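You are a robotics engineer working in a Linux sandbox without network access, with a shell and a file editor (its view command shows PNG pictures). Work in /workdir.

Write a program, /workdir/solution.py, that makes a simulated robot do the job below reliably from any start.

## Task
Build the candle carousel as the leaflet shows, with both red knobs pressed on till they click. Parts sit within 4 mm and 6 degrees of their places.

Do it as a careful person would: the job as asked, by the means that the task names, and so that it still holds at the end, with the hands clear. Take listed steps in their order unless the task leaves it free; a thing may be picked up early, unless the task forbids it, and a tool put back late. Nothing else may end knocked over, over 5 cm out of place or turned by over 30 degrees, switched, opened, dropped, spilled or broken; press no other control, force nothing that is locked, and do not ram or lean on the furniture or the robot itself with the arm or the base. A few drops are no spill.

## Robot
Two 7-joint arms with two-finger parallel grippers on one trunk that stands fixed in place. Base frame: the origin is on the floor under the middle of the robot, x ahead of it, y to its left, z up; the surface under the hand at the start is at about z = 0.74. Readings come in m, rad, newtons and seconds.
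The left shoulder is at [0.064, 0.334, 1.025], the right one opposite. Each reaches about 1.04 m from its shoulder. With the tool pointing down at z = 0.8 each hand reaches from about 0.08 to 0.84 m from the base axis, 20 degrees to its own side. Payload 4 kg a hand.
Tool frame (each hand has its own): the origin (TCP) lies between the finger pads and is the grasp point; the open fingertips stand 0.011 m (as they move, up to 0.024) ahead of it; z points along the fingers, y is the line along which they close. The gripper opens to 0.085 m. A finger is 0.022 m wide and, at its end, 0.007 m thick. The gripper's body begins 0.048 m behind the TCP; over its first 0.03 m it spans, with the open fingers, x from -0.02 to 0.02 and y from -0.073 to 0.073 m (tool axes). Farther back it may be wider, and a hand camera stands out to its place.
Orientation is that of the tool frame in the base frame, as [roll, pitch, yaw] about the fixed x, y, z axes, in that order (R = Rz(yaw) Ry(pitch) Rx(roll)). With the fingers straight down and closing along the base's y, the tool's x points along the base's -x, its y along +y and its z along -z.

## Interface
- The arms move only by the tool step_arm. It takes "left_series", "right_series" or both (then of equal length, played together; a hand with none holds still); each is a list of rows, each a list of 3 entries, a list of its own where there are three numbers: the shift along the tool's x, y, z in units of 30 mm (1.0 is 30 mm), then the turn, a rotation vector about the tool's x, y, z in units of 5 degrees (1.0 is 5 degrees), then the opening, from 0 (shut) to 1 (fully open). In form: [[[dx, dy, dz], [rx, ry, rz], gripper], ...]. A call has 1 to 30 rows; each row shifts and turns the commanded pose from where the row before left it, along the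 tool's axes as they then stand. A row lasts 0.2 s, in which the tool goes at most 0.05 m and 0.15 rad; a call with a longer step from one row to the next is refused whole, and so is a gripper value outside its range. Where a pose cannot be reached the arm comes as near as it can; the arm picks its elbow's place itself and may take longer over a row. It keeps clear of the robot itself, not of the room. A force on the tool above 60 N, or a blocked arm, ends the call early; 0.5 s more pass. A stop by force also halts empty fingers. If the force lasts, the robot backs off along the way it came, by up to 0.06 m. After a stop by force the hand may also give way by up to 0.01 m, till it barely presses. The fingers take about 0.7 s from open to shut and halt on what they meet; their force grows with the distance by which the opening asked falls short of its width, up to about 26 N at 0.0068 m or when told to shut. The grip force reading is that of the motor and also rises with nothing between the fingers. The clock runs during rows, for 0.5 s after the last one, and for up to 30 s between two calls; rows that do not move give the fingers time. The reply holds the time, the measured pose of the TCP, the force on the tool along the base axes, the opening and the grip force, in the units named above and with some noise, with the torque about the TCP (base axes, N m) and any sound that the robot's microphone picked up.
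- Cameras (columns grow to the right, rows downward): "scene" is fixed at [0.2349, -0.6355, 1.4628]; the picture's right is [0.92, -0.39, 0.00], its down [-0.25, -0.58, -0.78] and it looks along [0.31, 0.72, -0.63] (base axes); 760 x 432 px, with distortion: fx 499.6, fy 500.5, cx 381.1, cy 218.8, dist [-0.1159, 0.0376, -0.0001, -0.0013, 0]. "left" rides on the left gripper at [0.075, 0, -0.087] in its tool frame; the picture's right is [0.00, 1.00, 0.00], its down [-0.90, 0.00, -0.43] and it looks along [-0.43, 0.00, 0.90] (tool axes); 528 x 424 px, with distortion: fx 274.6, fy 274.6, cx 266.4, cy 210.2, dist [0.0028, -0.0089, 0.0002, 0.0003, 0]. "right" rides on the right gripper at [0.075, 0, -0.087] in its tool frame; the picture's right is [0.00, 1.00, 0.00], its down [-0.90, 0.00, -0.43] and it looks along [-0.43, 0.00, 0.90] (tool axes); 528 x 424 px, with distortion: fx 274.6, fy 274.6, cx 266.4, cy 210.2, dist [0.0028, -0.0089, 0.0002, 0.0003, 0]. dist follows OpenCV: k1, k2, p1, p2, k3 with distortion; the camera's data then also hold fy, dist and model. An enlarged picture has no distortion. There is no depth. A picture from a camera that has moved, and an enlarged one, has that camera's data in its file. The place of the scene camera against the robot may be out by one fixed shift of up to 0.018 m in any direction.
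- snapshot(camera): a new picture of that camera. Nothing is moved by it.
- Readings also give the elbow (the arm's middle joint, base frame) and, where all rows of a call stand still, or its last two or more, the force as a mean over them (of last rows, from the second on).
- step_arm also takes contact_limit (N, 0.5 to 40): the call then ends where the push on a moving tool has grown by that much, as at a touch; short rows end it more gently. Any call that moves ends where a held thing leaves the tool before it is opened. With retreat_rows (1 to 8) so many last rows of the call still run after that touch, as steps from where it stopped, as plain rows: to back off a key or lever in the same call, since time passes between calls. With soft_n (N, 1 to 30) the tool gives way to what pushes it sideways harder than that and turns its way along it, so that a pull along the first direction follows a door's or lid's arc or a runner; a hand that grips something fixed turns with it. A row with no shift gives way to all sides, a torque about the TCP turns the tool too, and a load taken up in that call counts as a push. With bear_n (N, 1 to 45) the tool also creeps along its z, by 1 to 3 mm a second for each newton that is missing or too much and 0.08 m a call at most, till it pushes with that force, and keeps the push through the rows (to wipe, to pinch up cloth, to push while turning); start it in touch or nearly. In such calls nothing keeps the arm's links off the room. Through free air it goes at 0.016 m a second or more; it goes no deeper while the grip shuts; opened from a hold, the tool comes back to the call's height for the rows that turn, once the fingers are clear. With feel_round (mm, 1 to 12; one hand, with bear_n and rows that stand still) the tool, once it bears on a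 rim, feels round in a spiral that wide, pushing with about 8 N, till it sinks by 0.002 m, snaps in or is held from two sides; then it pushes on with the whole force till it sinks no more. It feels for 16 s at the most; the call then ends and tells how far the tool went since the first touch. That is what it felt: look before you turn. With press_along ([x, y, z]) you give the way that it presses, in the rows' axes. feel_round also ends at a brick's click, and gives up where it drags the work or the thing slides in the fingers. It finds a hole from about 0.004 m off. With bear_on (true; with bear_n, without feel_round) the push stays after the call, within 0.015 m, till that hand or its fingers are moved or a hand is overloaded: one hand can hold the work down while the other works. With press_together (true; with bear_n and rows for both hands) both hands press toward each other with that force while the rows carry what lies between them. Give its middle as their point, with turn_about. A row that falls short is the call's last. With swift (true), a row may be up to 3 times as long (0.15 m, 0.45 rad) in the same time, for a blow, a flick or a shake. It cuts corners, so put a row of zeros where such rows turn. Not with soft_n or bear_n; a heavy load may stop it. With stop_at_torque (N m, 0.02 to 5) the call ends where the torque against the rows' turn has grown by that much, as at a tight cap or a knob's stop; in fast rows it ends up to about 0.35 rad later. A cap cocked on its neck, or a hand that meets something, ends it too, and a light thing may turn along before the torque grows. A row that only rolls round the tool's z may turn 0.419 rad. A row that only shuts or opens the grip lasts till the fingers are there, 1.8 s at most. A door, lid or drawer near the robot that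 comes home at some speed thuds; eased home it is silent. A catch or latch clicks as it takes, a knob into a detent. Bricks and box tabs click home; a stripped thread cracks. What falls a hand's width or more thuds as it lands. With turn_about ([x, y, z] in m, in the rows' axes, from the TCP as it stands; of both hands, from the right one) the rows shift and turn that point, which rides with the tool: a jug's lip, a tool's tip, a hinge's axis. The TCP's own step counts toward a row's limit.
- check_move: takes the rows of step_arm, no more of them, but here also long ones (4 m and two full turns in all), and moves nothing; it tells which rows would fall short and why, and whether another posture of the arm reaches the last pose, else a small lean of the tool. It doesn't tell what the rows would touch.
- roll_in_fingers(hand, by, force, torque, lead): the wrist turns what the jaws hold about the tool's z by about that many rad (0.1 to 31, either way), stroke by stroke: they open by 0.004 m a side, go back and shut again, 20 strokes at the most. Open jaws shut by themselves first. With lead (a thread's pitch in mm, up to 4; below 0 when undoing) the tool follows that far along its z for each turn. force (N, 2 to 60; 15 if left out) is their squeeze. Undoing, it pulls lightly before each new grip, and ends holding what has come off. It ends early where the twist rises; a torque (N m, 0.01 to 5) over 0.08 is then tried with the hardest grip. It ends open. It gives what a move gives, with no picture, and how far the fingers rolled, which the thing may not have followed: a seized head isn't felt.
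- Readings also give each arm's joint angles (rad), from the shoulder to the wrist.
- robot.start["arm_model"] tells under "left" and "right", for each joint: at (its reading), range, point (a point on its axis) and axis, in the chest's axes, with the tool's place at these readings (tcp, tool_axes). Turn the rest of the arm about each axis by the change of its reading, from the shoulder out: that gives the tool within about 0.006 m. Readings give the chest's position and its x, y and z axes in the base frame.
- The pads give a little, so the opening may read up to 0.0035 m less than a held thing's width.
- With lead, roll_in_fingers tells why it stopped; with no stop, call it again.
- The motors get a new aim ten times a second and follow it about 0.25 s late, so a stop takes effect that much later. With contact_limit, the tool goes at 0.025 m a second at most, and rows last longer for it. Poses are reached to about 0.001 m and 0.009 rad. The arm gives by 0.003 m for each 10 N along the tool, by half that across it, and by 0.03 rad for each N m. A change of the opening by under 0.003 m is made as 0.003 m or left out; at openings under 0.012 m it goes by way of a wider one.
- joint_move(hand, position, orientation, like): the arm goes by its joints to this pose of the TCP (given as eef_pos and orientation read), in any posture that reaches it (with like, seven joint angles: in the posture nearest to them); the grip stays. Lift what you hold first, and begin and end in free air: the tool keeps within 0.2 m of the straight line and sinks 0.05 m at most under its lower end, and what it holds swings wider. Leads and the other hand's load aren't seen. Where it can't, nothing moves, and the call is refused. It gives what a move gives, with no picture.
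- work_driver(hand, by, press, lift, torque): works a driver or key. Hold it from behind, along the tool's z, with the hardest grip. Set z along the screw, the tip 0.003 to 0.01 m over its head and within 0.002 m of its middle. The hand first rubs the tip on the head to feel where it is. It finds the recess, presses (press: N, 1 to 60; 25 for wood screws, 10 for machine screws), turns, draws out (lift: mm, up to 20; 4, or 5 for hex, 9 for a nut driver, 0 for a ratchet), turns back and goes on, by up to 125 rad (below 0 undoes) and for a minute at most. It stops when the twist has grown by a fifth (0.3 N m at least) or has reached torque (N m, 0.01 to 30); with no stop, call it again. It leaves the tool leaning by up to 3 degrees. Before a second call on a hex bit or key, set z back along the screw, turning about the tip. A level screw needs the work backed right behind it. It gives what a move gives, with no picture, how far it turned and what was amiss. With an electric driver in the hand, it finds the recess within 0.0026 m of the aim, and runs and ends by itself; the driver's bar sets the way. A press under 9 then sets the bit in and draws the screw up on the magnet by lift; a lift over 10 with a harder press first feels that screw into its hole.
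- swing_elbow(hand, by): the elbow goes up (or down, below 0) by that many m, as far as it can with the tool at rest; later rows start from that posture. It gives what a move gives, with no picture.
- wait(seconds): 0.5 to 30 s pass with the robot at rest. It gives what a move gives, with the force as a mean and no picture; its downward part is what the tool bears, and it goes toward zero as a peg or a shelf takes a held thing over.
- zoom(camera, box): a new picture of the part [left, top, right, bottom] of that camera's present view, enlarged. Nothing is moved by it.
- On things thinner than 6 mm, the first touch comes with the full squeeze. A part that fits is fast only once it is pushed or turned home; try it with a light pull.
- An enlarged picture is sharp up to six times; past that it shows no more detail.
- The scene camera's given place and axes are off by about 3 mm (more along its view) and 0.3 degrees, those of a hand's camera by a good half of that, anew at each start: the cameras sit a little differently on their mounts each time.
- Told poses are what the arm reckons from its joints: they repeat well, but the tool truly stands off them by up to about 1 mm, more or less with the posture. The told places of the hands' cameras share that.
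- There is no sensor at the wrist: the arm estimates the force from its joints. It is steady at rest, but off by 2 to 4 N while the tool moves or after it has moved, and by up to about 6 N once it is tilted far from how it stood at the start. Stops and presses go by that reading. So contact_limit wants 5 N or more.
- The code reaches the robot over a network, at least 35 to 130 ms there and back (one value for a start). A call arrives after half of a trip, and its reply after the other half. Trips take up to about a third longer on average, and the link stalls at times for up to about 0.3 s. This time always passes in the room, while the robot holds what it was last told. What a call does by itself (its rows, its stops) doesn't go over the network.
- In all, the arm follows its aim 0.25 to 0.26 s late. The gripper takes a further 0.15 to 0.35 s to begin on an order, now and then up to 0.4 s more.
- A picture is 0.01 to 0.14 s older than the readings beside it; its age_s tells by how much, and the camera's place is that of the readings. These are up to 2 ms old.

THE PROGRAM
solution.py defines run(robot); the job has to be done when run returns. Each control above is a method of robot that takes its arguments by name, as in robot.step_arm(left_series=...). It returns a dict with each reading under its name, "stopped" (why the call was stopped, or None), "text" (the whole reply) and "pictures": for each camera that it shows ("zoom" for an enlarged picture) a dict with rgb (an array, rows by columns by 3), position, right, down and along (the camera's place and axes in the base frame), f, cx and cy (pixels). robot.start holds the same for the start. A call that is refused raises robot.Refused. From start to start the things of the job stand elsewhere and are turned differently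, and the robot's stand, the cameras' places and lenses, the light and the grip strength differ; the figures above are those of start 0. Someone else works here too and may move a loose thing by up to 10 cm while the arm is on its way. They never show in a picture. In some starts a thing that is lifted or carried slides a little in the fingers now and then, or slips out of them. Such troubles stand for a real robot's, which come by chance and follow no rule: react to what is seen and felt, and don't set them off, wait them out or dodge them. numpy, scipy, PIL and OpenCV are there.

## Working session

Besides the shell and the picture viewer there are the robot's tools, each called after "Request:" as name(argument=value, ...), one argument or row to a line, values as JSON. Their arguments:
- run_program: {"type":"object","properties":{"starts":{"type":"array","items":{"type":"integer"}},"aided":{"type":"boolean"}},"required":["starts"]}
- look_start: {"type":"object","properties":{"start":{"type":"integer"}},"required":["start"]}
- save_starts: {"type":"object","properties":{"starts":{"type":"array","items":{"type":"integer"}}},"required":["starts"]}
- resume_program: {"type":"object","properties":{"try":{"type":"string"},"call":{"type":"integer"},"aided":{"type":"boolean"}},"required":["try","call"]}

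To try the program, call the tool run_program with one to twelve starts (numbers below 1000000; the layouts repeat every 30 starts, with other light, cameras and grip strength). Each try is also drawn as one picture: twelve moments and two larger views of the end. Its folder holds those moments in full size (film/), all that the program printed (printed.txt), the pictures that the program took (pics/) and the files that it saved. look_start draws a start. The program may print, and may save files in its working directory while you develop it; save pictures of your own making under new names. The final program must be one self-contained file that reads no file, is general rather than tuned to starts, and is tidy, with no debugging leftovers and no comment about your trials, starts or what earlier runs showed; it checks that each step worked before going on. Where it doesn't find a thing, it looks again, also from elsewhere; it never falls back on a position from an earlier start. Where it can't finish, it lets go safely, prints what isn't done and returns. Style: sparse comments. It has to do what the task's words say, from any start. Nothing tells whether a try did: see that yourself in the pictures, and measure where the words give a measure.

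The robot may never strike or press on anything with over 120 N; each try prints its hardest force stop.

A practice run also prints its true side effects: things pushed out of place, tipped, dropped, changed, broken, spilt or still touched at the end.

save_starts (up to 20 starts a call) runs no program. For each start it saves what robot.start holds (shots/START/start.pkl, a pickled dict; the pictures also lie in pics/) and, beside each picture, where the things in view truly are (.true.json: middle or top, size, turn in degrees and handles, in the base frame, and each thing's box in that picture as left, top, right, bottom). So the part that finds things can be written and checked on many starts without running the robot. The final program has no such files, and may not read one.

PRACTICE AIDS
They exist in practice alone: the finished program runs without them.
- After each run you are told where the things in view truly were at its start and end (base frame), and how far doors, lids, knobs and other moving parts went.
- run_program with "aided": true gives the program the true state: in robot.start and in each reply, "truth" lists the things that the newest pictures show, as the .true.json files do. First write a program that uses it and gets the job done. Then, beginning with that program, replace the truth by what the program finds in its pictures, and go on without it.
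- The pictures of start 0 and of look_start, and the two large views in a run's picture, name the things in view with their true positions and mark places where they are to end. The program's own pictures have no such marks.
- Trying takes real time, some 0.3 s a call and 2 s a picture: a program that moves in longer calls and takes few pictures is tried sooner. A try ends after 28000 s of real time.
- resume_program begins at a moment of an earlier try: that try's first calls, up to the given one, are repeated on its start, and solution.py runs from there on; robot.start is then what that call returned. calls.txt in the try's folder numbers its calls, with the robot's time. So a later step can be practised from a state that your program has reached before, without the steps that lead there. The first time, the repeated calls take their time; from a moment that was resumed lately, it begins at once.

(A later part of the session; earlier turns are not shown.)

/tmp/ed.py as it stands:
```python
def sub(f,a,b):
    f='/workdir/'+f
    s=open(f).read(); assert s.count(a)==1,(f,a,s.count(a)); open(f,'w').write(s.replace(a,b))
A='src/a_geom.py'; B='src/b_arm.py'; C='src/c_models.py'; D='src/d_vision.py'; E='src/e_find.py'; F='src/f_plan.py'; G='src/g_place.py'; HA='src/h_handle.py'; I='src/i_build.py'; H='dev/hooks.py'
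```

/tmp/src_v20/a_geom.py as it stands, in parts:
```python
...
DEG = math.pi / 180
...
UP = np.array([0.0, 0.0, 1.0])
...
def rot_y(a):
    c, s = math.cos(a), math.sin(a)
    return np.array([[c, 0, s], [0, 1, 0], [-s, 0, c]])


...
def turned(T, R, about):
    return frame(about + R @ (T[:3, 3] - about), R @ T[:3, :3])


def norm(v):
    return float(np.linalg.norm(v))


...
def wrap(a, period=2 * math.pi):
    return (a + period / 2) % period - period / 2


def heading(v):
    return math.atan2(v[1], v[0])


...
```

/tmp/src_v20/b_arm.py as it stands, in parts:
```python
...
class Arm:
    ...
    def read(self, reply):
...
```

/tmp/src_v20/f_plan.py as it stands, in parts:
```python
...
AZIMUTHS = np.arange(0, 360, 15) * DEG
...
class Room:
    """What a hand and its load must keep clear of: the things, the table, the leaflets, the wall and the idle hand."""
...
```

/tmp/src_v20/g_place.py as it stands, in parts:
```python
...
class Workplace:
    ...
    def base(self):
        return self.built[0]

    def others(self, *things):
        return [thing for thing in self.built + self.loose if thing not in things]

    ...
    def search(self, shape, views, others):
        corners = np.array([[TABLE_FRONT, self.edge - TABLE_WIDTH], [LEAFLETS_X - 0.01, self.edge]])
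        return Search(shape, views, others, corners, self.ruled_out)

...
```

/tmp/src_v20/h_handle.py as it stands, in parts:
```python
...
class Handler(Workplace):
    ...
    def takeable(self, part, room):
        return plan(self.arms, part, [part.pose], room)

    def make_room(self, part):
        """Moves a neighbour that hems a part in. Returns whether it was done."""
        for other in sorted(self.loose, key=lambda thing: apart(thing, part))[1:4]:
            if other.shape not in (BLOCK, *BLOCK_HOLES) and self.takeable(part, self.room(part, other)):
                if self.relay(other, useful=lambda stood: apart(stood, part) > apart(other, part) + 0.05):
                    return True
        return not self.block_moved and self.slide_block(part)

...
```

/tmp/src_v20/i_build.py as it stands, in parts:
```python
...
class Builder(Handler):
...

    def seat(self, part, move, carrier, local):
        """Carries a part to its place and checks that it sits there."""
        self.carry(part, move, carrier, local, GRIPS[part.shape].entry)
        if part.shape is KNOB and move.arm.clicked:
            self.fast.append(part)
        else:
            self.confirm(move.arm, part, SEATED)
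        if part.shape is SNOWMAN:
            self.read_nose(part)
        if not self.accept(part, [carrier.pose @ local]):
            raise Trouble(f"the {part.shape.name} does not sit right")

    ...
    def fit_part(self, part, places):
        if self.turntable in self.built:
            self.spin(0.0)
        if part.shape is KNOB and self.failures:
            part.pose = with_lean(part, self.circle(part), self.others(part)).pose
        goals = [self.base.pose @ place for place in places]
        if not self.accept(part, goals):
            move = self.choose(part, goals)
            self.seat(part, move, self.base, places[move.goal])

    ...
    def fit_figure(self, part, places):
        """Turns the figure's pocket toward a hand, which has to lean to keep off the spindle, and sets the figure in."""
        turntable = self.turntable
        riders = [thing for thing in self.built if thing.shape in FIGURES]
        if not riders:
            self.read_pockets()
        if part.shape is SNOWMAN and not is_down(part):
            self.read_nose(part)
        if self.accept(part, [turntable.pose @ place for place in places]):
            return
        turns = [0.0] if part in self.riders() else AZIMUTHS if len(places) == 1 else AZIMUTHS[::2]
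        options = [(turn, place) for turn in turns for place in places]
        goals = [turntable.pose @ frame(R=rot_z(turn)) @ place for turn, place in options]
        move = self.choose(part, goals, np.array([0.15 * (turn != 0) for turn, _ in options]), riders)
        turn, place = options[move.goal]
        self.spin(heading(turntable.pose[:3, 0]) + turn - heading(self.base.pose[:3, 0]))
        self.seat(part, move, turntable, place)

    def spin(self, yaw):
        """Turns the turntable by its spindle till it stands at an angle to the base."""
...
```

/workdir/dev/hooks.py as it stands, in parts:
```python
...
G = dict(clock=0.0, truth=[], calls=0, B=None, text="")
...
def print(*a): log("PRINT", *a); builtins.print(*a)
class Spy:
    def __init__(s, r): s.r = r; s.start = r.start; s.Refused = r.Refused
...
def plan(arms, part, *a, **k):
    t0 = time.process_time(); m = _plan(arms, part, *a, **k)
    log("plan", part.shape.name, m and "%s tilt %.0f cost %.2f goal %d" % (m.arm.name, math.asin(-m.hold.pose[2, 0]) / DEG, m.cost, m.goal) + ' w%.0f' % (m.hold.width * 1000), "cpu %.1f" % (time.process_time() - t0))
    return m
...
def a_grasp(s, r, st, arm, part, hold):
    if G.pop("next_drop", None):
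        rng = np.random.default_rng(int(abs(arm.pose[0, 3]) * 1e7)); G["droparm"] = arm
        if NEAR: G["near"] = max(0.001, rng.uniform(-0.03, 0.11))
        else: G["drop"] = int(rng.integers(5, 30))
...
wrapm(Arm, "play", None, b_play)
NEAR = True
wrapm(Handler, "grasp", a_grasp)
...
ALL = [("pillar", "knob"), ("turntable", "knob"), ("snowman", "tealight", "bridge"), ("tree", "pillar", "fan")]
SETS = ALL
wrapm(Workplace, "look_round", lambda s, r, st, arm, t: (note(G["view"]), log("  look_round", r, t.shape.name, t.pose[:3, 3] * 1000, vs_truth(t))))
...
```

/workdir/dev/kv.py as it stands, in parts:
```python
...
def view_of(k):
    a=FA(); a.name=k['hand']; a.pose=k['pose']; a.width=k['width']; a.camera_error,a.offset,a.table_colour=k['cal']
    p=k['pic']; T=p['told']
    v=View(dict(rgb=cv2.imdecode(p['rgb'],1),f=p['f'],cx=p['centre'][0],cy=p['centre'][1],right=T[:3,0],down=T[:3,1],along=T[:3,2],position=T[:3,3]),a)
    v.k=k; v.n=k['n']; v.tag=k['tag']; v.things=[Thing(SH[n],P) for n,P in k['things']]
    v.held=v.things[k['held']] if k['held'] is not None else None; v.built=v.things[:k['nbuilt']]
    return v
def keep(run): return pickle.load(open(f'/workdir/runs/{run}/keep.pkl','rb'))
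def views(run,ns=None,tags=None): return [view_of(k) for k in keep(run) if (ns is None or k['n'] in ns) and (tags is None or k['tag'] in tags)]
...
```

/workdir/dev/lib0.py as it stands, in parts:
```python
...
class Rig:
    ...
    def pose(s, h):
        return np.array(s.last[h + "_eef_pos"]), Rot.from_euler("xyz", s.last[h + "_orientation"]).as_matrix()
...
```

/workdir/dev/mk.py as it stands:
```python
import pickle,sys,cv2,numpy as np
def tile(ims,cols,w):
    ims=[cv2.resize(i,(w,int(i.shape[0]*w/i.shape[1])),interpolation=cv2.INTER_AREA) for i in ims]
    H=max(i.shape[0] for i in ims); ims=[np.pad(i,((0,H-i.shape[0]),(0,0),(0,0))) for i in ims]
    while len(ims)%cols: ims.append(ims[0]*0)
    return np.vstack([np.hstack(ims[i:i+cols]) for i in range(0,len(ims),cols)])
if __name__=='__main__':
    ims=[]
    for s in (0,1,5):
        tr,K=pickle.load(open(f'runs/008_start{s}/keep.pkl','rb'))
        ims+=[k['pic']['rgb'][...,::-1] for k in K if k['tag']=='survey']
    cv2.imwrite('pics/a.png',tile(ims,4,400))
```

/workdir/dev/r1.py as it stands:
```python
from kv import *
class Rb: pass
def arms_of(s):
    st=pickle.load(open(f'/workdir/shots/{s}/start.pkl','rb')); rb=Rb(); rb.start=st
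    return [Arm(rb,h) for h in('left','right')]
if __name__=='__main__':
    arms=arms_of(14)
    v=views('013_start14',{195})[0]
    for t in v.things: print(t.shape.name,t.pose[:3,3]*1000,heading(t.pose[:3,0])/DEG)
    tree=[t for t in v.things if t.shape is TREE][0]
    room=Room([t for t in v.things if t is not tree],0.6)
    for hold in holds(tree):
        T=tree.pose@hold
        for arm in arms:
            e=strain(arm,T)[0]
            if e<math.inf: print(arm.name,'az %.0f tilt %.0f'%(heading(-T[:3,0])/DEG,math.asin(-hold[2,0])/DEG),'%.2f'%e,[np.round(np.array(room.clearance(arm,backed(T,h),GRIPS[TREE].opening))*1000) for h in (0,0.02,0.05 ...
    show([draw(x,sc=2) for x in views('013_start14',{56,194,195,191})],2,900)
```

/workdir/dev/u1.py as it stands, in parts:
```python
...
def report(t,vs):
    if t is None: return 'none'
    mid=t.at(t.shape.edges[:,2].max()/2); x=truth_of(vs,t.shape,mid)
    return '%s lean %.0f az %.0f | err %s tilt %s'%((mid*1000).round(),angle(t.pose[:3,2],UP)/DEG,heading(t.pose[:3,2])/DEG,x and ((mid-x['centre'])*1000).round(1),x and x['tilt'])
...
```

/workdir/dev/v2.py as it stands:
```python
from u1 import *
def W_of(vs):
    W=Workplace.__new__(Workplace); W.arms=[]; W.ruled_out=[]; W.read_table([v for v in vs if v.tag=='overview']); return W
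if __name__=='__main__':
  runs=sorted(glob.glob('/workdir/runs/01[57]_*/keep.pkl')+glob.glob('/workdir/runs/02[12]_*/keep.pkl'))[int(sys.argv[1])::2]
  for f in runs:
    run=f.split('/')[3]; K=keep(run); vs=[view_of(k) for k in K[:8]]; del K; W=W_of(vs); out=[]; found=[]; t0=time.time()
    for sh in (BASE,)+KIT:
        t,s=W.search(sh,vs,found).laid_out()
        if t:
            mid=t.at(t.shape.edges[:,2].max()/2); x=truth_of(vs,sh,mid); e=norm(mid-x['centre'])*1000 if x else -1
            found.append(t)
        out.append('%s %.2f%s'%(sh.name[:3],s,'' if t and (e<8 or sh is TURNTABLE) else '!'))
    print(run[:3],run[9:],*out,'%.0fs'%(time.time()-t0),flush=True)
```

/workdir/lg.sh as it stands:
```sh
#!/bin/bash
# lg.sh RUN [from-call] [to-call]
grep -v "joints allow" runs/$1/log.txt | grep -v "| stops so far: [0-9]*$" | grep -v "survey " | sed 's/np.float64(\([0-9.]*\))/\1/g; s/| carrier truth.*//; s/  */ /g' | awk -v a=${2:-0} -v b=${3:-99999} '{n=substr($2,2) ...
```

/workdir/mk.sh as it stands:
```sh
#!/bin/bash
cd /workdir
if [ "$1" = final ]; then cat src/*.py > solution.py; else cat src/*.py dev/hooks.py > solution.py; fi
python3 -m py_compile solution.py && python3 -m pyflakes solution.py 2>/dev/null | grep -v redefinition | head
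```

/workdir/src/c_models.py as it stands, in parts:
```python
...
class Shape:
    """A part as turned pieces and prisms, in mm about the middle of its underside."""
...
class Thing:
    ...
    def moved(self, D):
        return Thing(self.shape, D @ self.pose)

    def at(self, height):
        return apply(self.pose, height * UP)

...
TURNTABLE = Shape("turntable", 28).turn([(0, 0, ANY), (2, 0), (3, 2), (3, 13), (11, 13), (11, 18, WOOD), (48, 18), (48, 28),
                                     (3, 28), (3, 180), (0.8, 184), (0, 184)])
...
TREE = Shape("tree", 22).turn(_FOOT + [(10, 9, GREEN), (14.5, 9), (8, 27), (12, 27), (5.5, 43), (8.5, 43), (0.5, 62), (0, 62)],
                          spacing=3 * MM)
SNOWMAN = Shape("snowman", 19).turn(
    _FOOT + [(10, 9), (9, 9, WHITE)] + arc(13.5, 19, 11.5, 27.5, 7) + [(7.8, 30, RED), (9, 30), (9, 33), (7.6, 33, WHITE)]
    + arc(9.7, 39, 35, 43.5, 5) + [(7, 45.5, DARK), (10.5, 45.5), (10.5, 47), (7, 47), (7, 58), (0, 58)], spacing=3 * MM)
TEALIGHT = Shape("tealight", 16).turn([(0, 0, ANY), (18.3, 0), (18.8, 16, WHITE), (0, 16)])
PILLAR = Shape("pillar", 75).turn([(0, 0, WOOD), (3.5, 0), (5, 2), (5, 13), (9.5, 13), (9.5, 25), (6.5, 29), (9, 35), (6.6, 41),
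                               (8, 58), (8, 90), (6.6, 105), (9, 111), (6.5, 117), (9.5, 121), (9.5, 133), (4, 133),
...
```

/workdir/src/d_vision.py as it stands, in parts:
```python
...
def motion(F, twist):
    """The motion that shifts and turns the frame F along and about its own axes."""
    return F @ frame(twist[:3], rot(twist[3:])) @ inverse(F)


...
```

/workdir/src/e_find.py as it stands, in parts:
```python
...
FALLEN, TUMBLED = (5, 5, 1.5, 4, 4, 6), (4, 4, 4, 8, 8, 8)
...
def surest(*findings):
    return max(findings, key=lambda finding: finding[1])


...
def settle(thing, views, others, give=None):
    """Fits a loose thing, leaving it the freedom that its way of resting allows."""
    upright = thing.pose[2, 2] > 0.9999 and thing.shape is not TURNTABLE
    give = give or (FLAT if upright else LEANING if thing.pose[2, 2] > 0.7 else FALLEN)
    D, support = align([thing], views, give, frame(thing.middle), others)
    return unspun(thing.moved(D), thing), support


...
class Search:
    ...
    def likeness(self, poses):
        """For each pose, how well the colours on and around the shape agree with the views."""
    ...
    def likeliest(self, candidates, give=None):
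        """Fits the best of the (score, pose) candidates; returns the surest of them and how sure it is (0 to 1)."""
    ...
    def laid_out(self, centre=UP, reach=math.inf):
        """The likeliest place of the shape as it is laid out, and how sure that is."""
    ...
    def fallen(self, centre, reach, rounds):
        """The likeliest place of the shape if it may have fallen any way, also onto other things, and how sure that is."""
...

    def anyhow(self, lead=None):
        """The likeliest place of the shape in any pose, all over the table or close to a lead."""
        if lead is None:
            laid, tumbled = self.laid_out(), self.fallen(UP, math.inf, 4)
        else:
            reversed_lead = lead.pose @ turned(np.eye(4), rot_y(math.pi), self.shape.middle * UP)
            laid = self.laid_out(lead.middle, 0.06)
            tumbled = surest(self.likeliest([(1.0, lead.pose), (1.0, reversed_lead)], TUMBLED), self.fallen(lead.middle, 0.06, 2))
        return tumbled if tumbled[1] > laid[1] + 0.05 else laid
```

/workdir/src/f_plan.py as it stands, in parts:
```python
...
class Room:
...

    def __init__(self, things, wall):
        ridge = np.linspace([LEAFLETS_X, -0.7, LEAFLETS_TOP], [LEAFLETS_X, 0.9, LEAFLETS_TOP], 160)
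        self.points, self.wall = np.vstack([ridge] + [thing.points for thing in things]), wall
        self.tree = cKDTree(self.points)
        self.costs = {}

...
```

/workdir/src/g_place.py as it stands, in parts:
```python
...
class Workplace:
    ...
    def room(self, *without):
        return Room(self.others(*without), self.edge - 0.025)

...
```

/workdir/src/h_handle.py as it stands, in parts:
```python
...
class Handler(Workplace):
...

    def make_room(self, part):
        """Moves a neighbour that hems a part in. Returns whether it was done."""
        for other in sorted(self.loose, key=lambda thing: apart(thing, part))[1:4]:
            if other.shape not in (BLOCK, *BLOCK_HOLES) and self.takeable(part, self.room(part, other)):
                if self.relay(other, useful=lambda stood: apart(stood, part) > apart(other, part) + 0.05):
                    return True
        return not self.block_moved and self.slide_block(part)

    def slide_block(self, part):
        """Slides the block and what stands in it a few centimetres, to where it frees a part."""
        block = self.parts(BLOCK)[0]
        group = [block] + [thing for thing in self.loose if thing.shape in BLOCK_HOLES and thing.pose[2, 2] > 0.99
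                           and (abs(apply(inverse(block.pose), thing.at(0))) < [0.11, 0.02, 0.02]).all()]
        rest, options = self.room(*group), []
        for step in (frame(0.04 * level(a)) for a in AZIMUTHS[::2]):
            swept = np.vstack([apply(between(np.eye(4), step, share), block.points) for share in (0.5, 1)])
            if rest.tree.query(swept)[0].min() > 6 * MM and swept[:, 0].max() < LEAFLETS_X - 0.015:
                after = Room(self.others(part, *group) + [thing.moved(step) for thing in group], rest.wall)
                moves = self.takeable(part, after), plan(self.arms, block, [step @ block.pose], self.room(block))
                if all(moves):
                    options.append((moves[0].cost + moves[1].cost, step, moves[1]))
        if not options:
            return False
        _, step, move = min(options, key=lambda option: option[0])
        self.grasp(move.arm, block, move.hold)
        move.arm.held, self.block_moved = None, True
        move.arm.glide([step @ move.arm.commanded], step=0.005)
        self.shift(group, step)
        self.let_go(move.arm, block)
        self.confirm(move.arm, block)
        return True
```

```bash
cd /workdir && PYTHONPATH=/tmp python3 - <<'E'
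from ed import *
s=open(E).read()
a=s.index('    def anyhow(')
s=s[:a]+'''    def anyhow(self, lead=None):
        """The likeliest place of the shape in any pose, all over the table or close to a lead."""
        near = (lead.middle, 0.06) if lead else (UP, math.inf)
        laid, tumbled = self.laid_out(*near), self.fallen(*near, 2 if lead else 4)
        end_for_end = turned(np.eye(4), rot_y(math.pi), self.shape.middle * UP)
        for thing in filter(None, (lead, tumbled[0])):
            tumbled = surest(tumbled, self.likeliest([(1.0, thing.pose), (1.0, thing.pose @ end_for_end)], TUMBLED))
        return tumbled if tumbled[1] > laid[1] + 0.05 else laid
'''
open(E,'w').write(s)
sub(C,'PILLAR = Shape("pillar", 75)','PILLAR = Shape("pillar", 73)')
E
cat > dev/v8.py <<'E'
from v2 import *
run,after,upto,name=sys.argv[1],int(sys.argv[2]),int(sys.argv[3]),sys.argv[4]; shape=SH[name]
vs=[view_of(k) for k in keep(run) if after<k['n']<=upto and k['tag'] in('overview','circle')]
t=[t for t in vs[-1].things[len(vs[-1].built):] if t.shape is shape and t.pose[2,3]<0][0]; others=[o for o in vs[-1].things if o is not t]
W=W_of(vs[:8]); f,s=W.search(shape,vs[:13],others).anyhow(); print('%.2f'%s,report(f,vs))
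S=W.search(shape,vs,others); f,s=S.anyhow(f); print('%.2f'%s,report(f,vs))
for T in (f.pose,f.pose@turned(np.eye(4),rot_y(math.pi),shape.middle*UP)):
    g,su=settle(Thing(shape,T),vs,others,TUMBLED); print('support %.2f like %.2f'%(su,S.likeness(g.pose[None])[0]),report(g,vs))
E
OMP_NUM_THREADS=1 python3 dev/v8.py 025_start45 425 470 pillar & OMP_NUM_THREADS=1 python3 dev/v8.py 025_start45 344 390 pillar; wait
```

```text
0.63 [552. 313. 759.] lean 101 az 89 | err [ 0.7  0.1 -0.9] tilt 101
0.64 [552. 313. 759.] lean 101 az 89 | err [ 0.8  0.1 -0.6] tilt 101
support 0.88 like 0.74 [552. 313. 759.] lean 101 az 89 | err [ 0.8  0.1 -0.6] tilt 101
support 0.74 like 0.69 [552. 306. 761.] lean 79 az -91 | err [ 0.6 -6.7  0.7] tilt 101
0.29 [606.  14. 811.] lean 160 az -87 | err [ -3.9 -33.8  47.6] tilt 77
0.60 [611.  49. 763.] lean 77 az 86 | err [0.5 0.7 0.1] tilt 77
support 0.88 like 0.68 [611.  49. 763.] lean 77 az 86 | err [0.5 0.7 0.1] tilt 77
support 0.76 like 0.68 [610.  42. 761.] lean 103 az -94 | err [ 0.1 -6.  -1.5] tilt 77
```

```bash
cd /workdir && W=200 ./lg.sh 025_start49 | grep -E "DROP|SURVEY|locate|RELAY|PRINT|built check|END|plan snowman" | tail -42 | cut -c1-170; python3 dev/kv.py 025_start49: | tr ')' '\n' | tail -30 | tr -d '\n'
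```

```text
1387.6 #690 built check pillar 0.88 [-0.3 0.1 0. ]
1387.6 #690 SURVEY changed: [] views 185
1387.6 #690 plan snowman None cpu 1.0
1387.6 #690 plan snowman None cpu 1.2
1387.6 #690 plan snowman None cpu 1.1
1387.6 #690 plan snowman None cpu 1.1
1387.6 #690 plan snowman None cpu 1.1
1387.6 #690 plan snowman None cpu 1.1
1387.6 #690 plan snowman None cpu 1.1
1387.6 #690 plan snowman None cpu 1.1
1387.6 #690 plan snowman None cpu 1.1
1387.6 #690 plan snowman None cpu 1.0
1387.6 #690 plan snowman None cpu 1.1
1387.6 #690 plan snowman None cpu 1.1
1387.6 #690 plan snowman None cpu 1.0
1387.6 #690 plan snowman None cpu 1.0
1387.6 #690 plan snowman None cpu 1.0
1387.6 #690 PRINT there is no way to take hold of the snowman; going at it again
1462.3 #724 built check turntable 0.93 [ 0.2 -0.2 0.1]
1462.3 #724 built check tree 0.76 [0.8 0.3 0.6]
1462.3 #724 built check tealight 0.76 [ 0.4 0.2 -0.1]
1462.3 #724 built check tealight 0.81 [ 0. -0.6 0.5]
1462.3 #724 built check pillar 0.86 [-0.1 0.1 0. ]
1462.3 #724 built check pillar 0.89 [-0.3 0.1 -0. ]
1462.3 #724 SURVEY changed: [] views 198
1462.3 #724 plan snowman None cpu 1.0
1462.3 #724 plan snowman None cpu 1.1
1462.3 #724 plan snowman None cpu 1.1
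1462.3 #724 plan snowman None cpu 1.1
1462.3 #724 plan snowman None cpu 1.1
1462.3 #724 plan snowman None cpu 1.1
1462.3 #724 plan snowman None cpu 1.1
1462.3 #724 plan snowman None cpu 1.1
1462.3 #724 plan snowman None cpu 1.2
1462.3 #724 plan snowman None cpu 1.2
1462.3 #724 plan snowman None cpu 1.2
1462.3 #724 plan snowman None cpu 1.1
1462.3 #724 plan snowman None cpu 1.2
1462.3 #724 plan snowman None cpu 1.2
1462.3 #724 plan snowman None cpu 1.1
1462.3 #724 PRINT Stopping: there is no way to take hold of the snowman. Not done: a fan is not in place; a bridge is not in place; a knob is not in place; a knob is not 
1493.0 #726 END cpu 324 rss 556
, (656, 'circle', (658, 'circle', (661, 'circle', (663, 'overview', (664, 'overview', (667, 'overview', (668, 'overview', (671, 'overview', (672, 'overview', (675, 'overview', (676, 'overview', (679, 'circle', (682, 'circle', (685, 'circle', (688, 'circle', (690, 'circle', (693, 'overview', (694, 'overview', (697, 'overview', (698, 'overview', (703, 'overview', (704, 'overview', (707, 'overview', (708, 'overview', (713, 'circle', (715, 'circle', (717, 'circle', (721, 'circle', (724, 'circle']
```

```bash
cd /workdir && python3 dev/kv.py 025_start49:713,715,717,721
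```

```text
(no output)
```

View /workdir/pics/a.png

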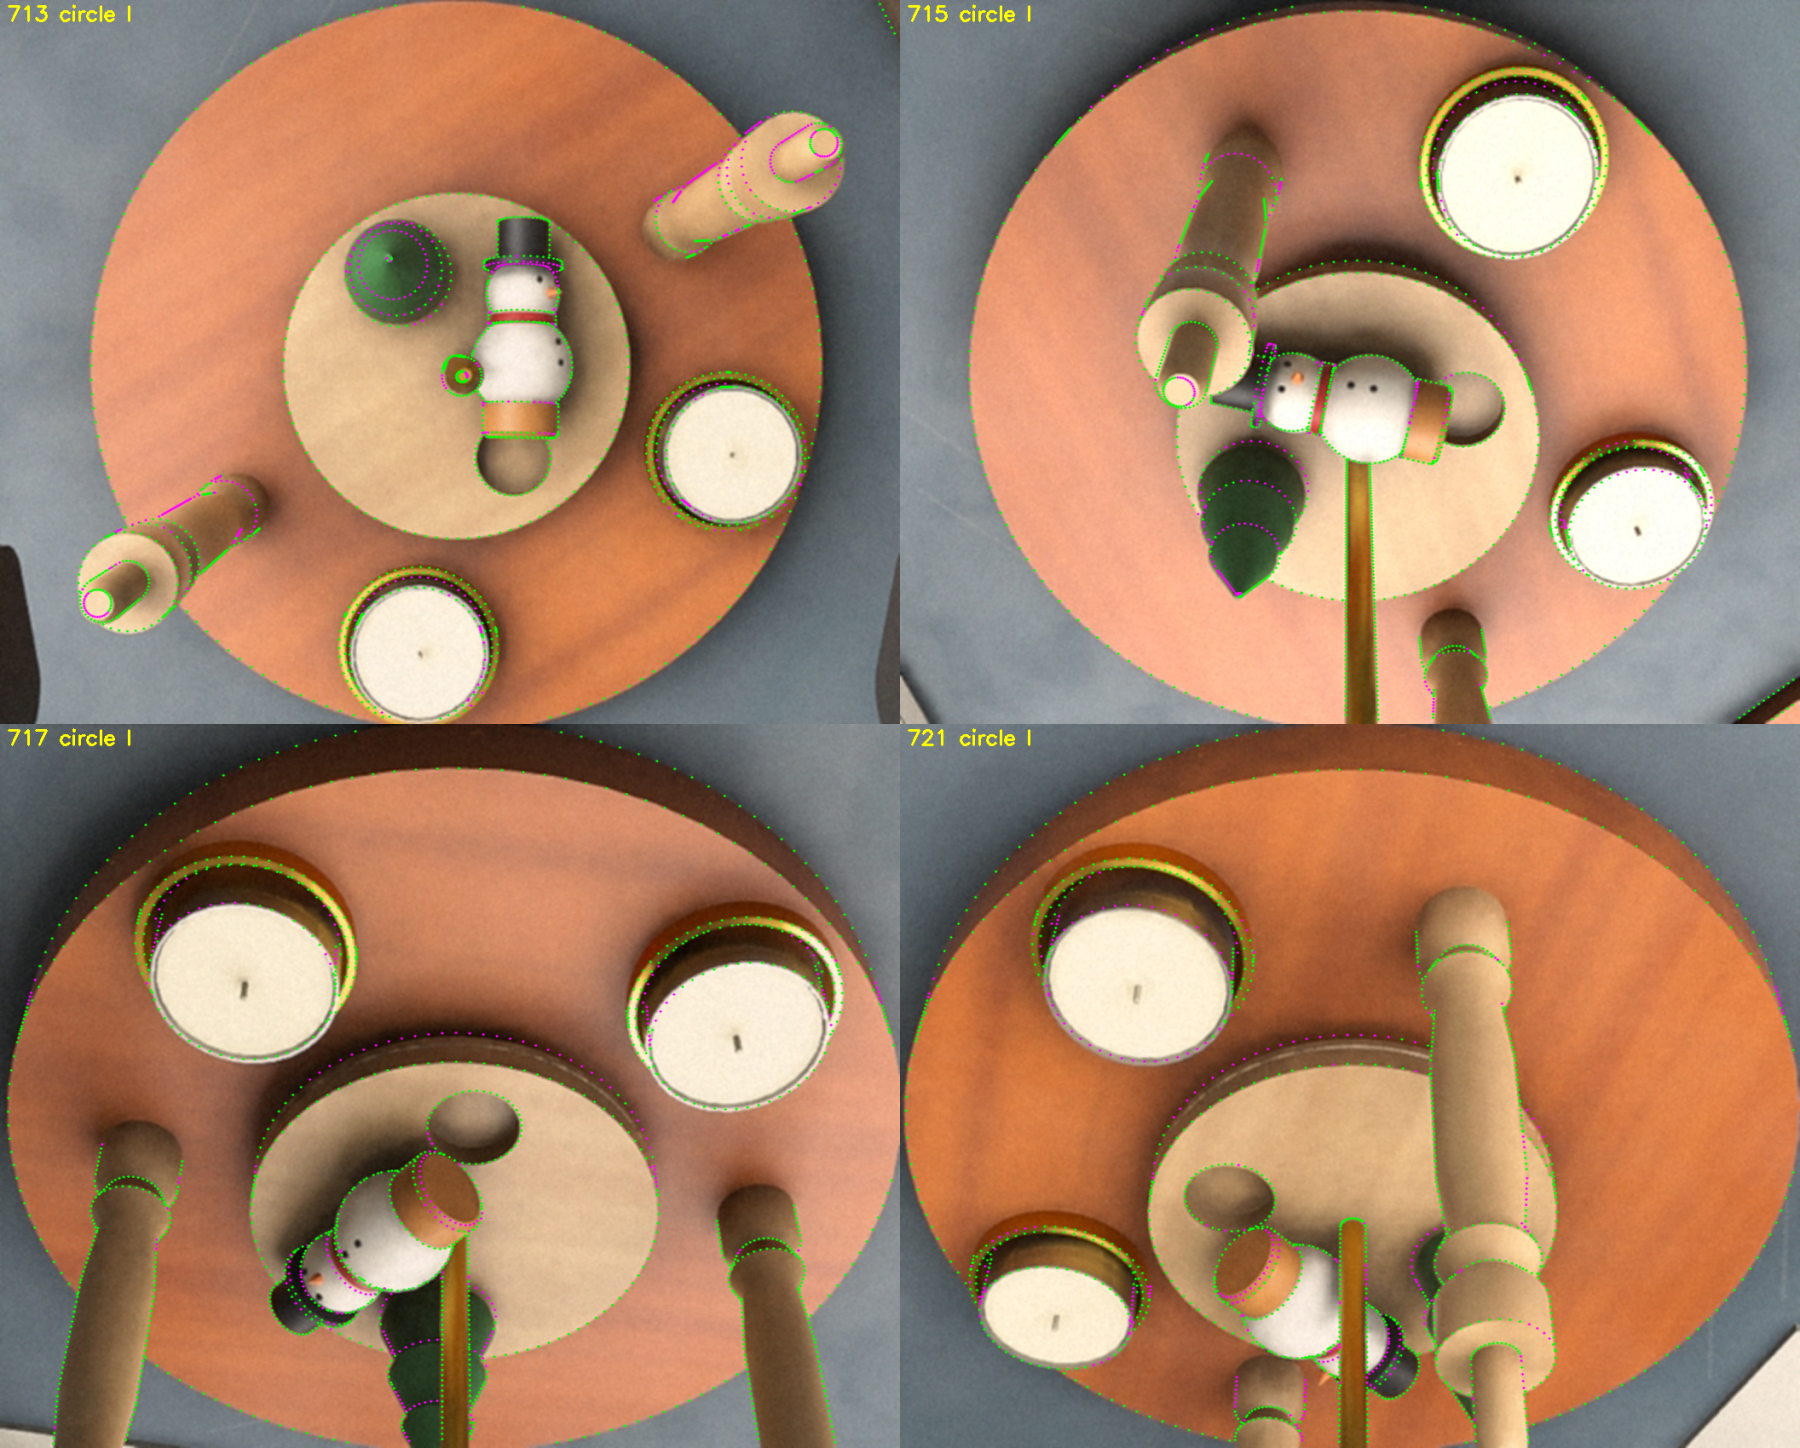

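```bash
cd /workdir && sed -n 1,30p dev/r4.py | cut -c1-200; cat > dev/r9.py <<'E'
from u1 import *
from r4 import arms_of
v=views('025_start49',{724})[0]; things=v.things; arms=arms_of(0)
part=[t for t in things if t.shape is SNOWMAN][0]; tt=[t for t in things if t.shape is TURNTABLE][0]; tree=[t for t in things if t.shape is TREE][0]
for a in AZIMUTHS:
    Dm=motion(tt.pose,a*np.eye(6)[5]); rest=[t for t in things if t not in (part,tree)]+[tree.moved(Dm)]
    p=part.moved(Dm); m=plan(arms,p,[p.pose],Room(rest,0.7))
    print(round(a/DEG),m and (m.arm.name,round(m.cost,2),m.hold.width))
E
cd dev; OMP_NUM_THREADS=1 python3 r9.py
```

```text
from r1 import *
import io,contextlib
class Sim(Builder):
    def __init__(s,arms,built,loose,edge=0.62):
        s.arms,s.built,s.loose,s.edge,s.block_moved,s.fast,s.tried,s.failures,s.log=arms,built,loose,edge,False,[],[],[],[]
        s.turntable=[t for t in built+loose if t.shape is TURNTABLE][0]
    def carry(s,part,move,carrier,local,entry):
        arm=move.arm; h=move.hold; T=part.pose@h.pose; s.tried.append(move)
        arm.opening=h.opening; arm.commanded=s.parking(arm); arm.width=arm.opening
        s.room().route(arm,s.above(part,T),CRUISE)
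        arm.commanded=shifted(backed(T,0.015),0.02*UP); arm.width=h.width
        G=carrier.pose@local@h.pose
        s.room(part).route(arm,shifted(G,(entry+0.022)*UP),arm.commanded[2,3],apply(inverse(h.pose),part.shape.skin[::3,:3]))
        s.log.append('%s %s %.0f>%.0f h%.0f w%.0f c%.1f'%('seat' if carrier is not FLOOR else 'up' if local[2,2]>0.9 else 'lay',arm.name[0],angle(-T[:3,2],UP)/DEG,angle(-G[:3,2],UP)/DEG,h.pose[2,3]*10
        part.pose=carrier.pose@local; arm.commanded=s.parking(arm); arm.clicked=True
    def confirm(s,*a): pass
    def read_nose(s,*a): pass
    def read_pockets(s,*a): pass
    def grasp(s,arm,part,hold): s.log.append('slide'); arm.glide=lambda *a,**k:None
    def let_go(s,*a): pass
    def spin(s,yaw):
        r=s.riders(); s.shift(r,s.base.pose@frame(FOOT*UP,rot_z(yaw))@inverse(r[0].pose))
    def attempt(s,part,place):
        errs=[]
        for i in range(6):
            n=len(s.log)
            try: s.do_step(part,place); return 'ok'
            except Trouble as e:
                errs.append(str(e))
                if isinstance(e,Lost): break
0 None
15 None
30 None
45 None
60 None
75 None
90 None
105 None
120 None
135 None
150 None
165 None
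180 None
195 None
210 None
225 None
240 None
255 None
270 None
285 ('right', np.float64(2.62), np.float64(0.058))
300 ('left', np.float64(2.15), np.float64(0.058))
315 None
330 None
345 None
```

```bash
cd /workdir && PYTHONPATH=/tmp python3 - <<'E'
from ed import *
sub(I,'''    def seat(self, part, move, carrier, local):''','''    def make_room(self, part):
        """A part that has come to lie on the turntable is turned to where a hand can take it."""
        turntable, riders = self.turntable, self.riders()
        if turntable in self.built and np.linalg.norm((part.points - turntable.at(0))[:, :2], axis=1).max() < 0.062:
            for turn in sorted(wrap(AZIMUTHS), key=abs):
                D = motion(turntable.pose, turn * np.eye(6)[5])
                things = [thing.moved(D) if thing in riders else thing for thing in self.others(part)]
                if self.takeable(part.moved(D), Room(things, self.edge)):
                    self.spin(self.yaw() + turn)
                    return True
        return super().make_room(part)

    def yaw(self):
        return heading(self.turntable.pose[:3, 0]) - heading(self.base.pose[:3, 0])

    def seat(self, part, move, carrier, local):''')
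sub(I,'''        self.spin(heading(turntable.pose[:3, 0]) + turn - heading(self.base.pose[:3, 0]))
''','''        self.spin(self.yaw() + turn)
''')
sub(I,'''        if self.turntable in self.built:
            self.spin(0.0)''','''        if self.turntable in self.built and part not in self.riders():
            self.spin(0.0)''')
sub(G,'return Room(self.others(*without), self.edge - 0.025)','return Room(self.others(*without), self.edge)')
sub(F,'''    def __init__(self, things, wall):''','''    def __init__(self, things, edge):''')
sub(F,'''for thing in things]), wall
''','''for thing in things]), edge - 0.025
''')
sub(HA,'for thing in group], rest.wall)','for thing in group], self.edge)')
sub(H,'''        if NEAR: G["near"]''','''        if rng.random() < NEAR: G["near"]''')
sub(H,'NEAR = True','NEAR = 0.3')
sub(H,'''SETS = ALL''','''SETS = [("bridge", "knob"), ("turntable", "fan"), ("snowman", "tealight"), ("tree", "pillar"), ("knob", "fan"), ("turntable", "bridge")]''')
E
grep -n "rng = " dev/hooks.py; ./mk.sh
```

```text
120:        rng = np.random.default_rng(int(abs(arm.pose[0, 3]) * 1e7)); G["droparm"] = arm
```

Request:
run_program(
  starts=[61,62,63,64,66],
  aided=true,
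)

```text
start 61: the program ran to its end; ended at 1196 s after 618 calls; force stops 0; side effects: none; picture: runs/026_start61/film.png
truly, at the start (base frame, m): carousel base middle [0.639, -0.077, 0.753], turned -92.0 degrees; carousel turntable middle [0.564, -0.399, 0.832], turned -91.0 degrees; turned fir tree middle [0.441, -0.522, 0.771], turned 138.0 degrees; turned snowman middle [0.555, -0.226, 0.769], turned 175.0 degrees; carousel pillar middle [0.686, -0.383, 0.825], turned -87.0 degrees; carousel bridge middle [0.463, 0.265, 0.745], turned 50.0 degrees; carousel fan middle [0.648, 0.183, 0.765], turned -92.0 degrees; carousel tealight middle [0.479, -0.058, 0.748], turned 63.0 degrees; carousel tealight middle [0.423, -0.229, 0.748], turned 86.0 degrees; ball knob middle [0.612, -0.482, 0.751], turned 117.0 degrees; ball knob middle [0.43, -0.412, 0.751], turned -44.0 degrees; spindle block middle [0.684, -0.353, 0.751], turned -87.0 degrees; carousel leaflet middle [0.866, 0.206, 0.873], turned -90.0 degrees; box leaflet middle [0.861, -0.28, 0.873], turned 90.0 degrees
truly, at the end (base frame, m): carousel base middle [0.639, -0.077, 0.753], turned -92.0 degrees; carousel turntable middle [0.639, -0.077, 0.84], turned -91.0 degrees; turned snowman middle [0.608, -0.077, 0.798], turned -90.0 degrees; carousel pillar middle [0.641, -0.002, 0.823], turned -58.0 degrees; carousel pillar middle [0.636, -0.152, 0.823], turned -58.0 degrees; carousel bridge middle [0.638, -0.077, 0.885], turned 88.0 degrees; carousel fan middle [0.639, -0.076, 0.939], turned -91.0 degrees; carousel tealight middle [0.578, -0.024, 0.768], turned 47.0 degrees; carousel tealight middle [0.575, -0.127, 0.768], turned 98.0 degrees; ball knob middle [0.636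, -0.152, 0.901], turned 144.0 degrees; ball knob middle [0.641, -0.002, 0.901], turned -16.0 degrees; spindle block middle [0.685, -0.353, 0.751], turned -87.0 degrees
truly, parts that move: brown pizza box right side turns from 90 (shut) to 0 (open) degrees: 0 at the start, 0 to 0 on the way, 0 at the end; brown pizza box right back ear turns from 90 (shut) to 0 (open) degrees: 0 at the start, 0 to 0 on the way, 0 at the end
the snowman has slipped out of the fingers; going at it again
room had to be made round the snowman; going at it again
the snowman had to be set down anew; going at it again
the snowman had to be righted; going at it again
the tealight has slipped out of the fingers; going at it again
the tealight has slipped out of the fingers; going at it again

start 62: the program ran to its end; ended at 1009 s after 442 calls; force stops 0; side effects: none; picture: runs/026_start62/film.png
truly, at the start (base frame, m): carousel base middle [0.636, 0.139, 0.753], turned -90.0 degrees; carousel turntable middle [0.512, -0.109, 0.827], turned 104.0 degrees; turned fir tree middle [0.436, 0.154, 0.771], turned -88.0 degrees; turned snowman middle [0.482, -0.279, 0.769], turned 98.0 degrees; carousel pillar middle [0.633, -0.164, 0.825], turned -67.0 degrees; carousel pillar middle [0.656, -0.219, 0.825], turned -67.0 degrees; carousel bridge middle [0.505, 0.355, 0.745], turned -119.0 degrees; carousel fan middle [0.632, 0.574, 0.765], turned -90.0 degrees; carousel tealight middle [0.479, 0.063, 0.748], turned -24.0 degrees; carousel tealight middle [0.432, 0.211, 0.748], turned -62.0 degrees; ball knob middle [0.423, -0.04, 0.751], turned 169.0 degrees; ball knob middle [0.631, -0.29, 0.751], turned -87.0 degrees; spindle block middle [0.621, -0.136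, 0.751], turned -67.0 degrees; carousel leaflet middle [0.879, 0.38, 0.873], turned -90.0 degrees
truly, at the end (base frame, m): carousel base middle [0.636, 0.139, 0.753], turned -90.0 degrees; carousel turntable middle [0.636, 0.14, 0.84], turned 91.0 degrees; turned fir tree middle [0.666, 0.14, 0.8], turned -150.0 degrees; turned snowman middle [0.616, 0.143, 0.799], turned -90.0 degrees; carousel pillar middle [0.636, 0.214, 0.823], turned -15.0 degrees; carousel pillar middle [0.636, 0.064, 0.823], turned -40.0 degrees; carousel bridge middle [0.568, 0.171, 0.781], turned -133.0 degrees; carousel fan middle [0.632, 0.574, 0.765], turned -90.0 degrees; carousel tealight middle [0.574, 0.088, 0.768], turned -8.0 degrees; carousel tealight middle [0.573, 0.191, 0.768], turned -65.0 degrees; ball knob middle [0.423, -0.04, 0.751], turned 169.0 degrees
truly, parts that move: brown pizza box right lid wing turns from 90 (shut) to 0 (open) degrees: 0 at the start, 0 to 0 on the way, 0 at the end
the bridge has slipped out of the fingers; going at it again
there is no way to take hold of the snowman; going at it again
there is no way to take hold of the snowman; going at it again
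there is no way to take hold of the snowman; going at it again
Stopping: there is no way to take hold of the snowman. Not done: a fan is not in place; a bridge is not in place; a knob is not in place; a knob is not in place; a snowman is not in place.

start 63: the program ran to its end; ended at 3296 s after 1070 calls; force stops 0; side effects: whirl pillar0 on the floor; picture: runs/026_start63/film.png
truly, at the start (base frame, m): carousel base middle [0.622, 0.105, 0.753], turned -86.0 degrees; carousel turntable middle [0.684, -0.121, 0.842], turned -59.0 degrees; turned fir tree middle [0.44, -0.063, 0.771], turned 11.0 degrees; turned snowman middle [0.538, -0.259, 0.769], turned -62.0 degrees; carousel pillar middle [0.686, -0.211, 0.825], turned -89.0 degrees; carousel pillar middle [0.688, -0.271, 0.825], turned -89.0 degrees; carousel bridge middle [0.495, 0.262, 0.745], turned -177.0 degrees; carousel fan middle [0.681, 0.336, 0.765], turned -180.0 degrees; carousel tealight middle [0.536, 0.337, 0.748], turned 95.0 degrees; carousel tealight middle [0.479, -0.152, 0.748], turned -165.0 degrees; ball knob middle [0.539, -0.089, 0.751], turned -39.0 degrees; ball knob middle [0.455, -0.232, 0.751], turned 123.0 degrees; spindle block middle [0.685, -0.181, 0.751], turned -89.0 degrees; box leaflet middle [0.861, -0.13, 0.873], turned 90.0 degrees; carousel leaflet middle [0.887, 0.322, 0.873], turned -89.0 degrees
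truly, at the end (base frame, m): carousel base middle [0.622, 0.105, 0.753], turned -86.0 degrees; carousel turntable middle [0.623, 0.105, 0.84], turned -85.0 degrees; turned fir tree middle [0.653, 0.108, 0.8], turned -37.0 degrees; turned snowman middle [0.593, 0.103, 0.798], turned -85.0 degrees; carousel pillar middle [0.197, 0.228, 0.01], turned 37.0 degrees; carousel pillar middle [0.688, -0.271, 0.825], turned -89.0 degrees; carousel bridge middle [0.495, 0.262, 0.745], turned -177.0 degrees; carousel fan middle [0.681, 0.336, 0.765], turned -180.0 degrees; carousel tealight middle [0.557, 0.152, 0.768], turned 68.0 degrees; carousel tealight middle [0.564, 0.05, 0.768], turned -146.0 degrees; ball knob middle [0.539, -0.089, 0.751], turned -39.0 degrees; ball knob middle [0.455, -0.232, 0.751], turned 123.0 degrees
truly, parts that move: brown pizza box right side turns from 90 (shut) to 0 (open) degrees: 0 at the start, 0 to 0 on the way, 0 at the end
the tree has slipped out of the fingers; going at it again
the pillar has slipped out of the fingers; going at it again
the pillar is not seen; going at it again
the pillar is not seen; going at it again
the pillar is not seen; going at it again
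Stopping: the pillar is not seen. Not done: a fan is not in place; a pillar is not in place; a pillar is not in place; a bridge is not in place; a knob is not in place; a knob is not in place.

start 64: the program ran to its end; ended at 1961 s after 1000 calls; force stops 0; side effects: none; picture: runs/026_start64/film.png
truly, at the start (base frame, m): carousel base middle [0.619, 0.082, 0.753], turned -97.0 degrees; carousel turntable middle [0.473, -0.202, 0.832], turned 95.0 degrees; turned fir tree middle [0.574, -0.364, 0.771], turned -152.0 degrees; turned snowman middle [0.493, -0.088, 0.769], turned 112.0 degrees; carousel pillar middle [0.687, -0.255, 0.825], turned -90.0 degrees; carousel pillar middle [0.687, -0.315, 0.825], turned -90.0 degrees; carousel bridge middle [0.472, 0.454, 0.745], turned 61.0 degrees; carousel fan middle [0.658, 0.423, 0.765], turned -88.0 degrees; carousel tealight middle [0.543, 0.261, 0.748], turned -43.0 degrees; carousel tealight middle [0.451, 0.037, 0.748], turned 17.0 degrees; ball knob middle [0.425, -0.294, 0.751], turned -6.0 degrees; ball knob middle [0.559, -0.223, 0.751], turned -64.0 degrees; spindle block middle [0.687, -0.225, 0.751], turned -90.0 degrees; carousel leaflet middle [0.874, 0.349, 0.873], turned -91.0 degrees; box leaflet middle [0.861, -0.13, 0.873], turned 90.0 degrees
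truly, at the end (base frame, m): carousel base middle [0.62, 0.082, 0.753], turned -97.0 degrees; carousel turntable middle [0.62, 0.082, 0.84], turned 85.0 degrees; turned snowman middle [0.59, 0.085, 0.798], turned -95.0 degrees; carousel pillar middle [0.63, 0.157, 0.823], turned -90.0 degrees; carousel pillar middle [0.611, 0.008, 0.823], turned -52.0 degrees; carousel bridge middle [0.621, 0.082, 0.885], turned 83.0 degrees; carousel fan middle [0.621, 0.082, 0.939], turned -97.0 degrees; carousel tealight middle [0.566, 0.142, 0.768], turned 121.0 degrees; carousel tealight middle [0.552, 0.039, 0.768], turned 30.0 degrees; ball knob middle [0.611, 0.008, 0.901], turned 83.0 degrees; ball knob middle [0.63, 0.157, 0.901], turned -22.0 degrees; spindle block middle [0.687, -0.225, 0.751], turned -90.0 degrees
truly, parts that move: brown pizza box right front ear turns from 90 (shut) to 0 (open) degrees: -0 at the start, -0 to -0 on the way, -0 at the end
the snowman has slipped out of the fingers; going at it again
the tealight has slipped out of the fingers; going at it again
the tealight has slid too far in the fingers; going at it again
the tealight has slid too far in the fingers; going at it again
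the tealight is not where it was expected; going at it again
the tealight does not sit right; going at it again
the tealight has slipped out of the fingers; going at it again
the tealight has slipped out of the fingers; going at it again
the bridge has slipped out of the fingers; going at it again
the knob has slipped out of the fingers; going at it again
the knob is not where it was expected; going at it again
the knob had to be righted; going at it again
the knob had to be righted; going at it again
the fan has slipped out of the fingers; going at it again

start 66: the program ran to its end; ended at 1805 s after 904 calls; force stops 0; side effects: none; picture: runs/026_start66/film.png
truly, at the start (base frame, m): carousel base middle [0.626, 0.019, 0.753], turned -92.0 degrees; carousel turntable middle [0.585, -0.216, 0.832], turned -88.0 degrees; turned fir tree middle [0.551, -0.421, 0.771], turned 53.0 degrees; turned snowman middle [0.506, -0.335, 0.769], turned -175.0 degrees; carousel pillar middle [0.696, -0.28, 0.825], turned -92.0 degrees; carousel pillar middle [0.694, -0.34, 0.825], turned -92.0 degrees; carousel bridge middle [0.481, 0.445, 0.745], turned 99.0 degrees; carousel fan middle [0.647, 0.324, 0.765], turned -157.0 degrees; carousel tealight middle [0.444, 0.303, 0.748], turned 121.0 degrees; carousel tealight middle [0.511, -0.13, 0.748], turned 1.0 degrees; ball knob middle [0.426, -0.201, 0.751], turned -19.0 degrees; ball knob middle [0.588, -0.322, 0.751], turned 150.0 degrees; spindle block middle [0.697, -0.25, 0.751], turned -92.0 degrees; carousel leaflet middle [0.888, 0.265, 0.873], turned -91.0 degrees; box leaflet middle [0.861, -0.18, 0.873], turned 90.0 degrees
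truly, at the end (base frame, m): carousel base middle [0.626, 0.019, 0.753], turned -92.0 degrees; carousel turntable middle [0.626, 0.019, 0.84], turned 88.0 degrees; turned fir tree middle [0.657, 0.018, 0.8], turned 137.0 degrees; turned snowman middle [0.596, 0.02, 0.798], turned -93.0 degrees; carousel pillar middle [0.623, -0.056, 0.823], turned -64.0 degrees; carousel bridge middle [0.626, 0.019, 0.885], turned 88.0 degrees; carousel fan middle [0.647, 0.324, 0.765], turned -157.0 degrees; carousel tealight middle [0.566, 0.073, 0.768], turned 104.0 degrees; carousel tealight middle [0.562, -0.031, 0.768], turned 12.0 degrees; ball knob middle [0.74, -0.069, 0.75], turned 110.0 degrees; spindle block middle [0.697, -0.25, 0.751], turned -92.0 degrees
truly, parts that move: brown pizza box right back ear turns from 90 (shut) to 0 (open) degrees: 0 at the start, 0 to 0 on the way, 0 at the end; brown pizza box right side turns from 90 (shut) to 0 (open) degrees: 0 at the start, 0 to 0 on the way, 0 at the end
the bridge has slipped out of the fingers; going at it again
room had to be made round the snowman; going at it again
the snowman had to be set down anew; going at it again
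the snowman had to be righted; going at it again
the knob has slipped out of the fingers; going at it again
the knob had to be set down anew; going at it again
the knob had to be righted; going at it again
the knob has slipped out of the fingers; going at it again
the right hand was stopped: fake drop; going at it again
there is no way to take hold of the knob; going at it again
there is no way to take hold of the knob; going at it again
there is no way to take hold of the knob; going at it again
Stopping: there is no way to take hold of the knob. Not done: a fan is not in place; a knob is not in place.
```

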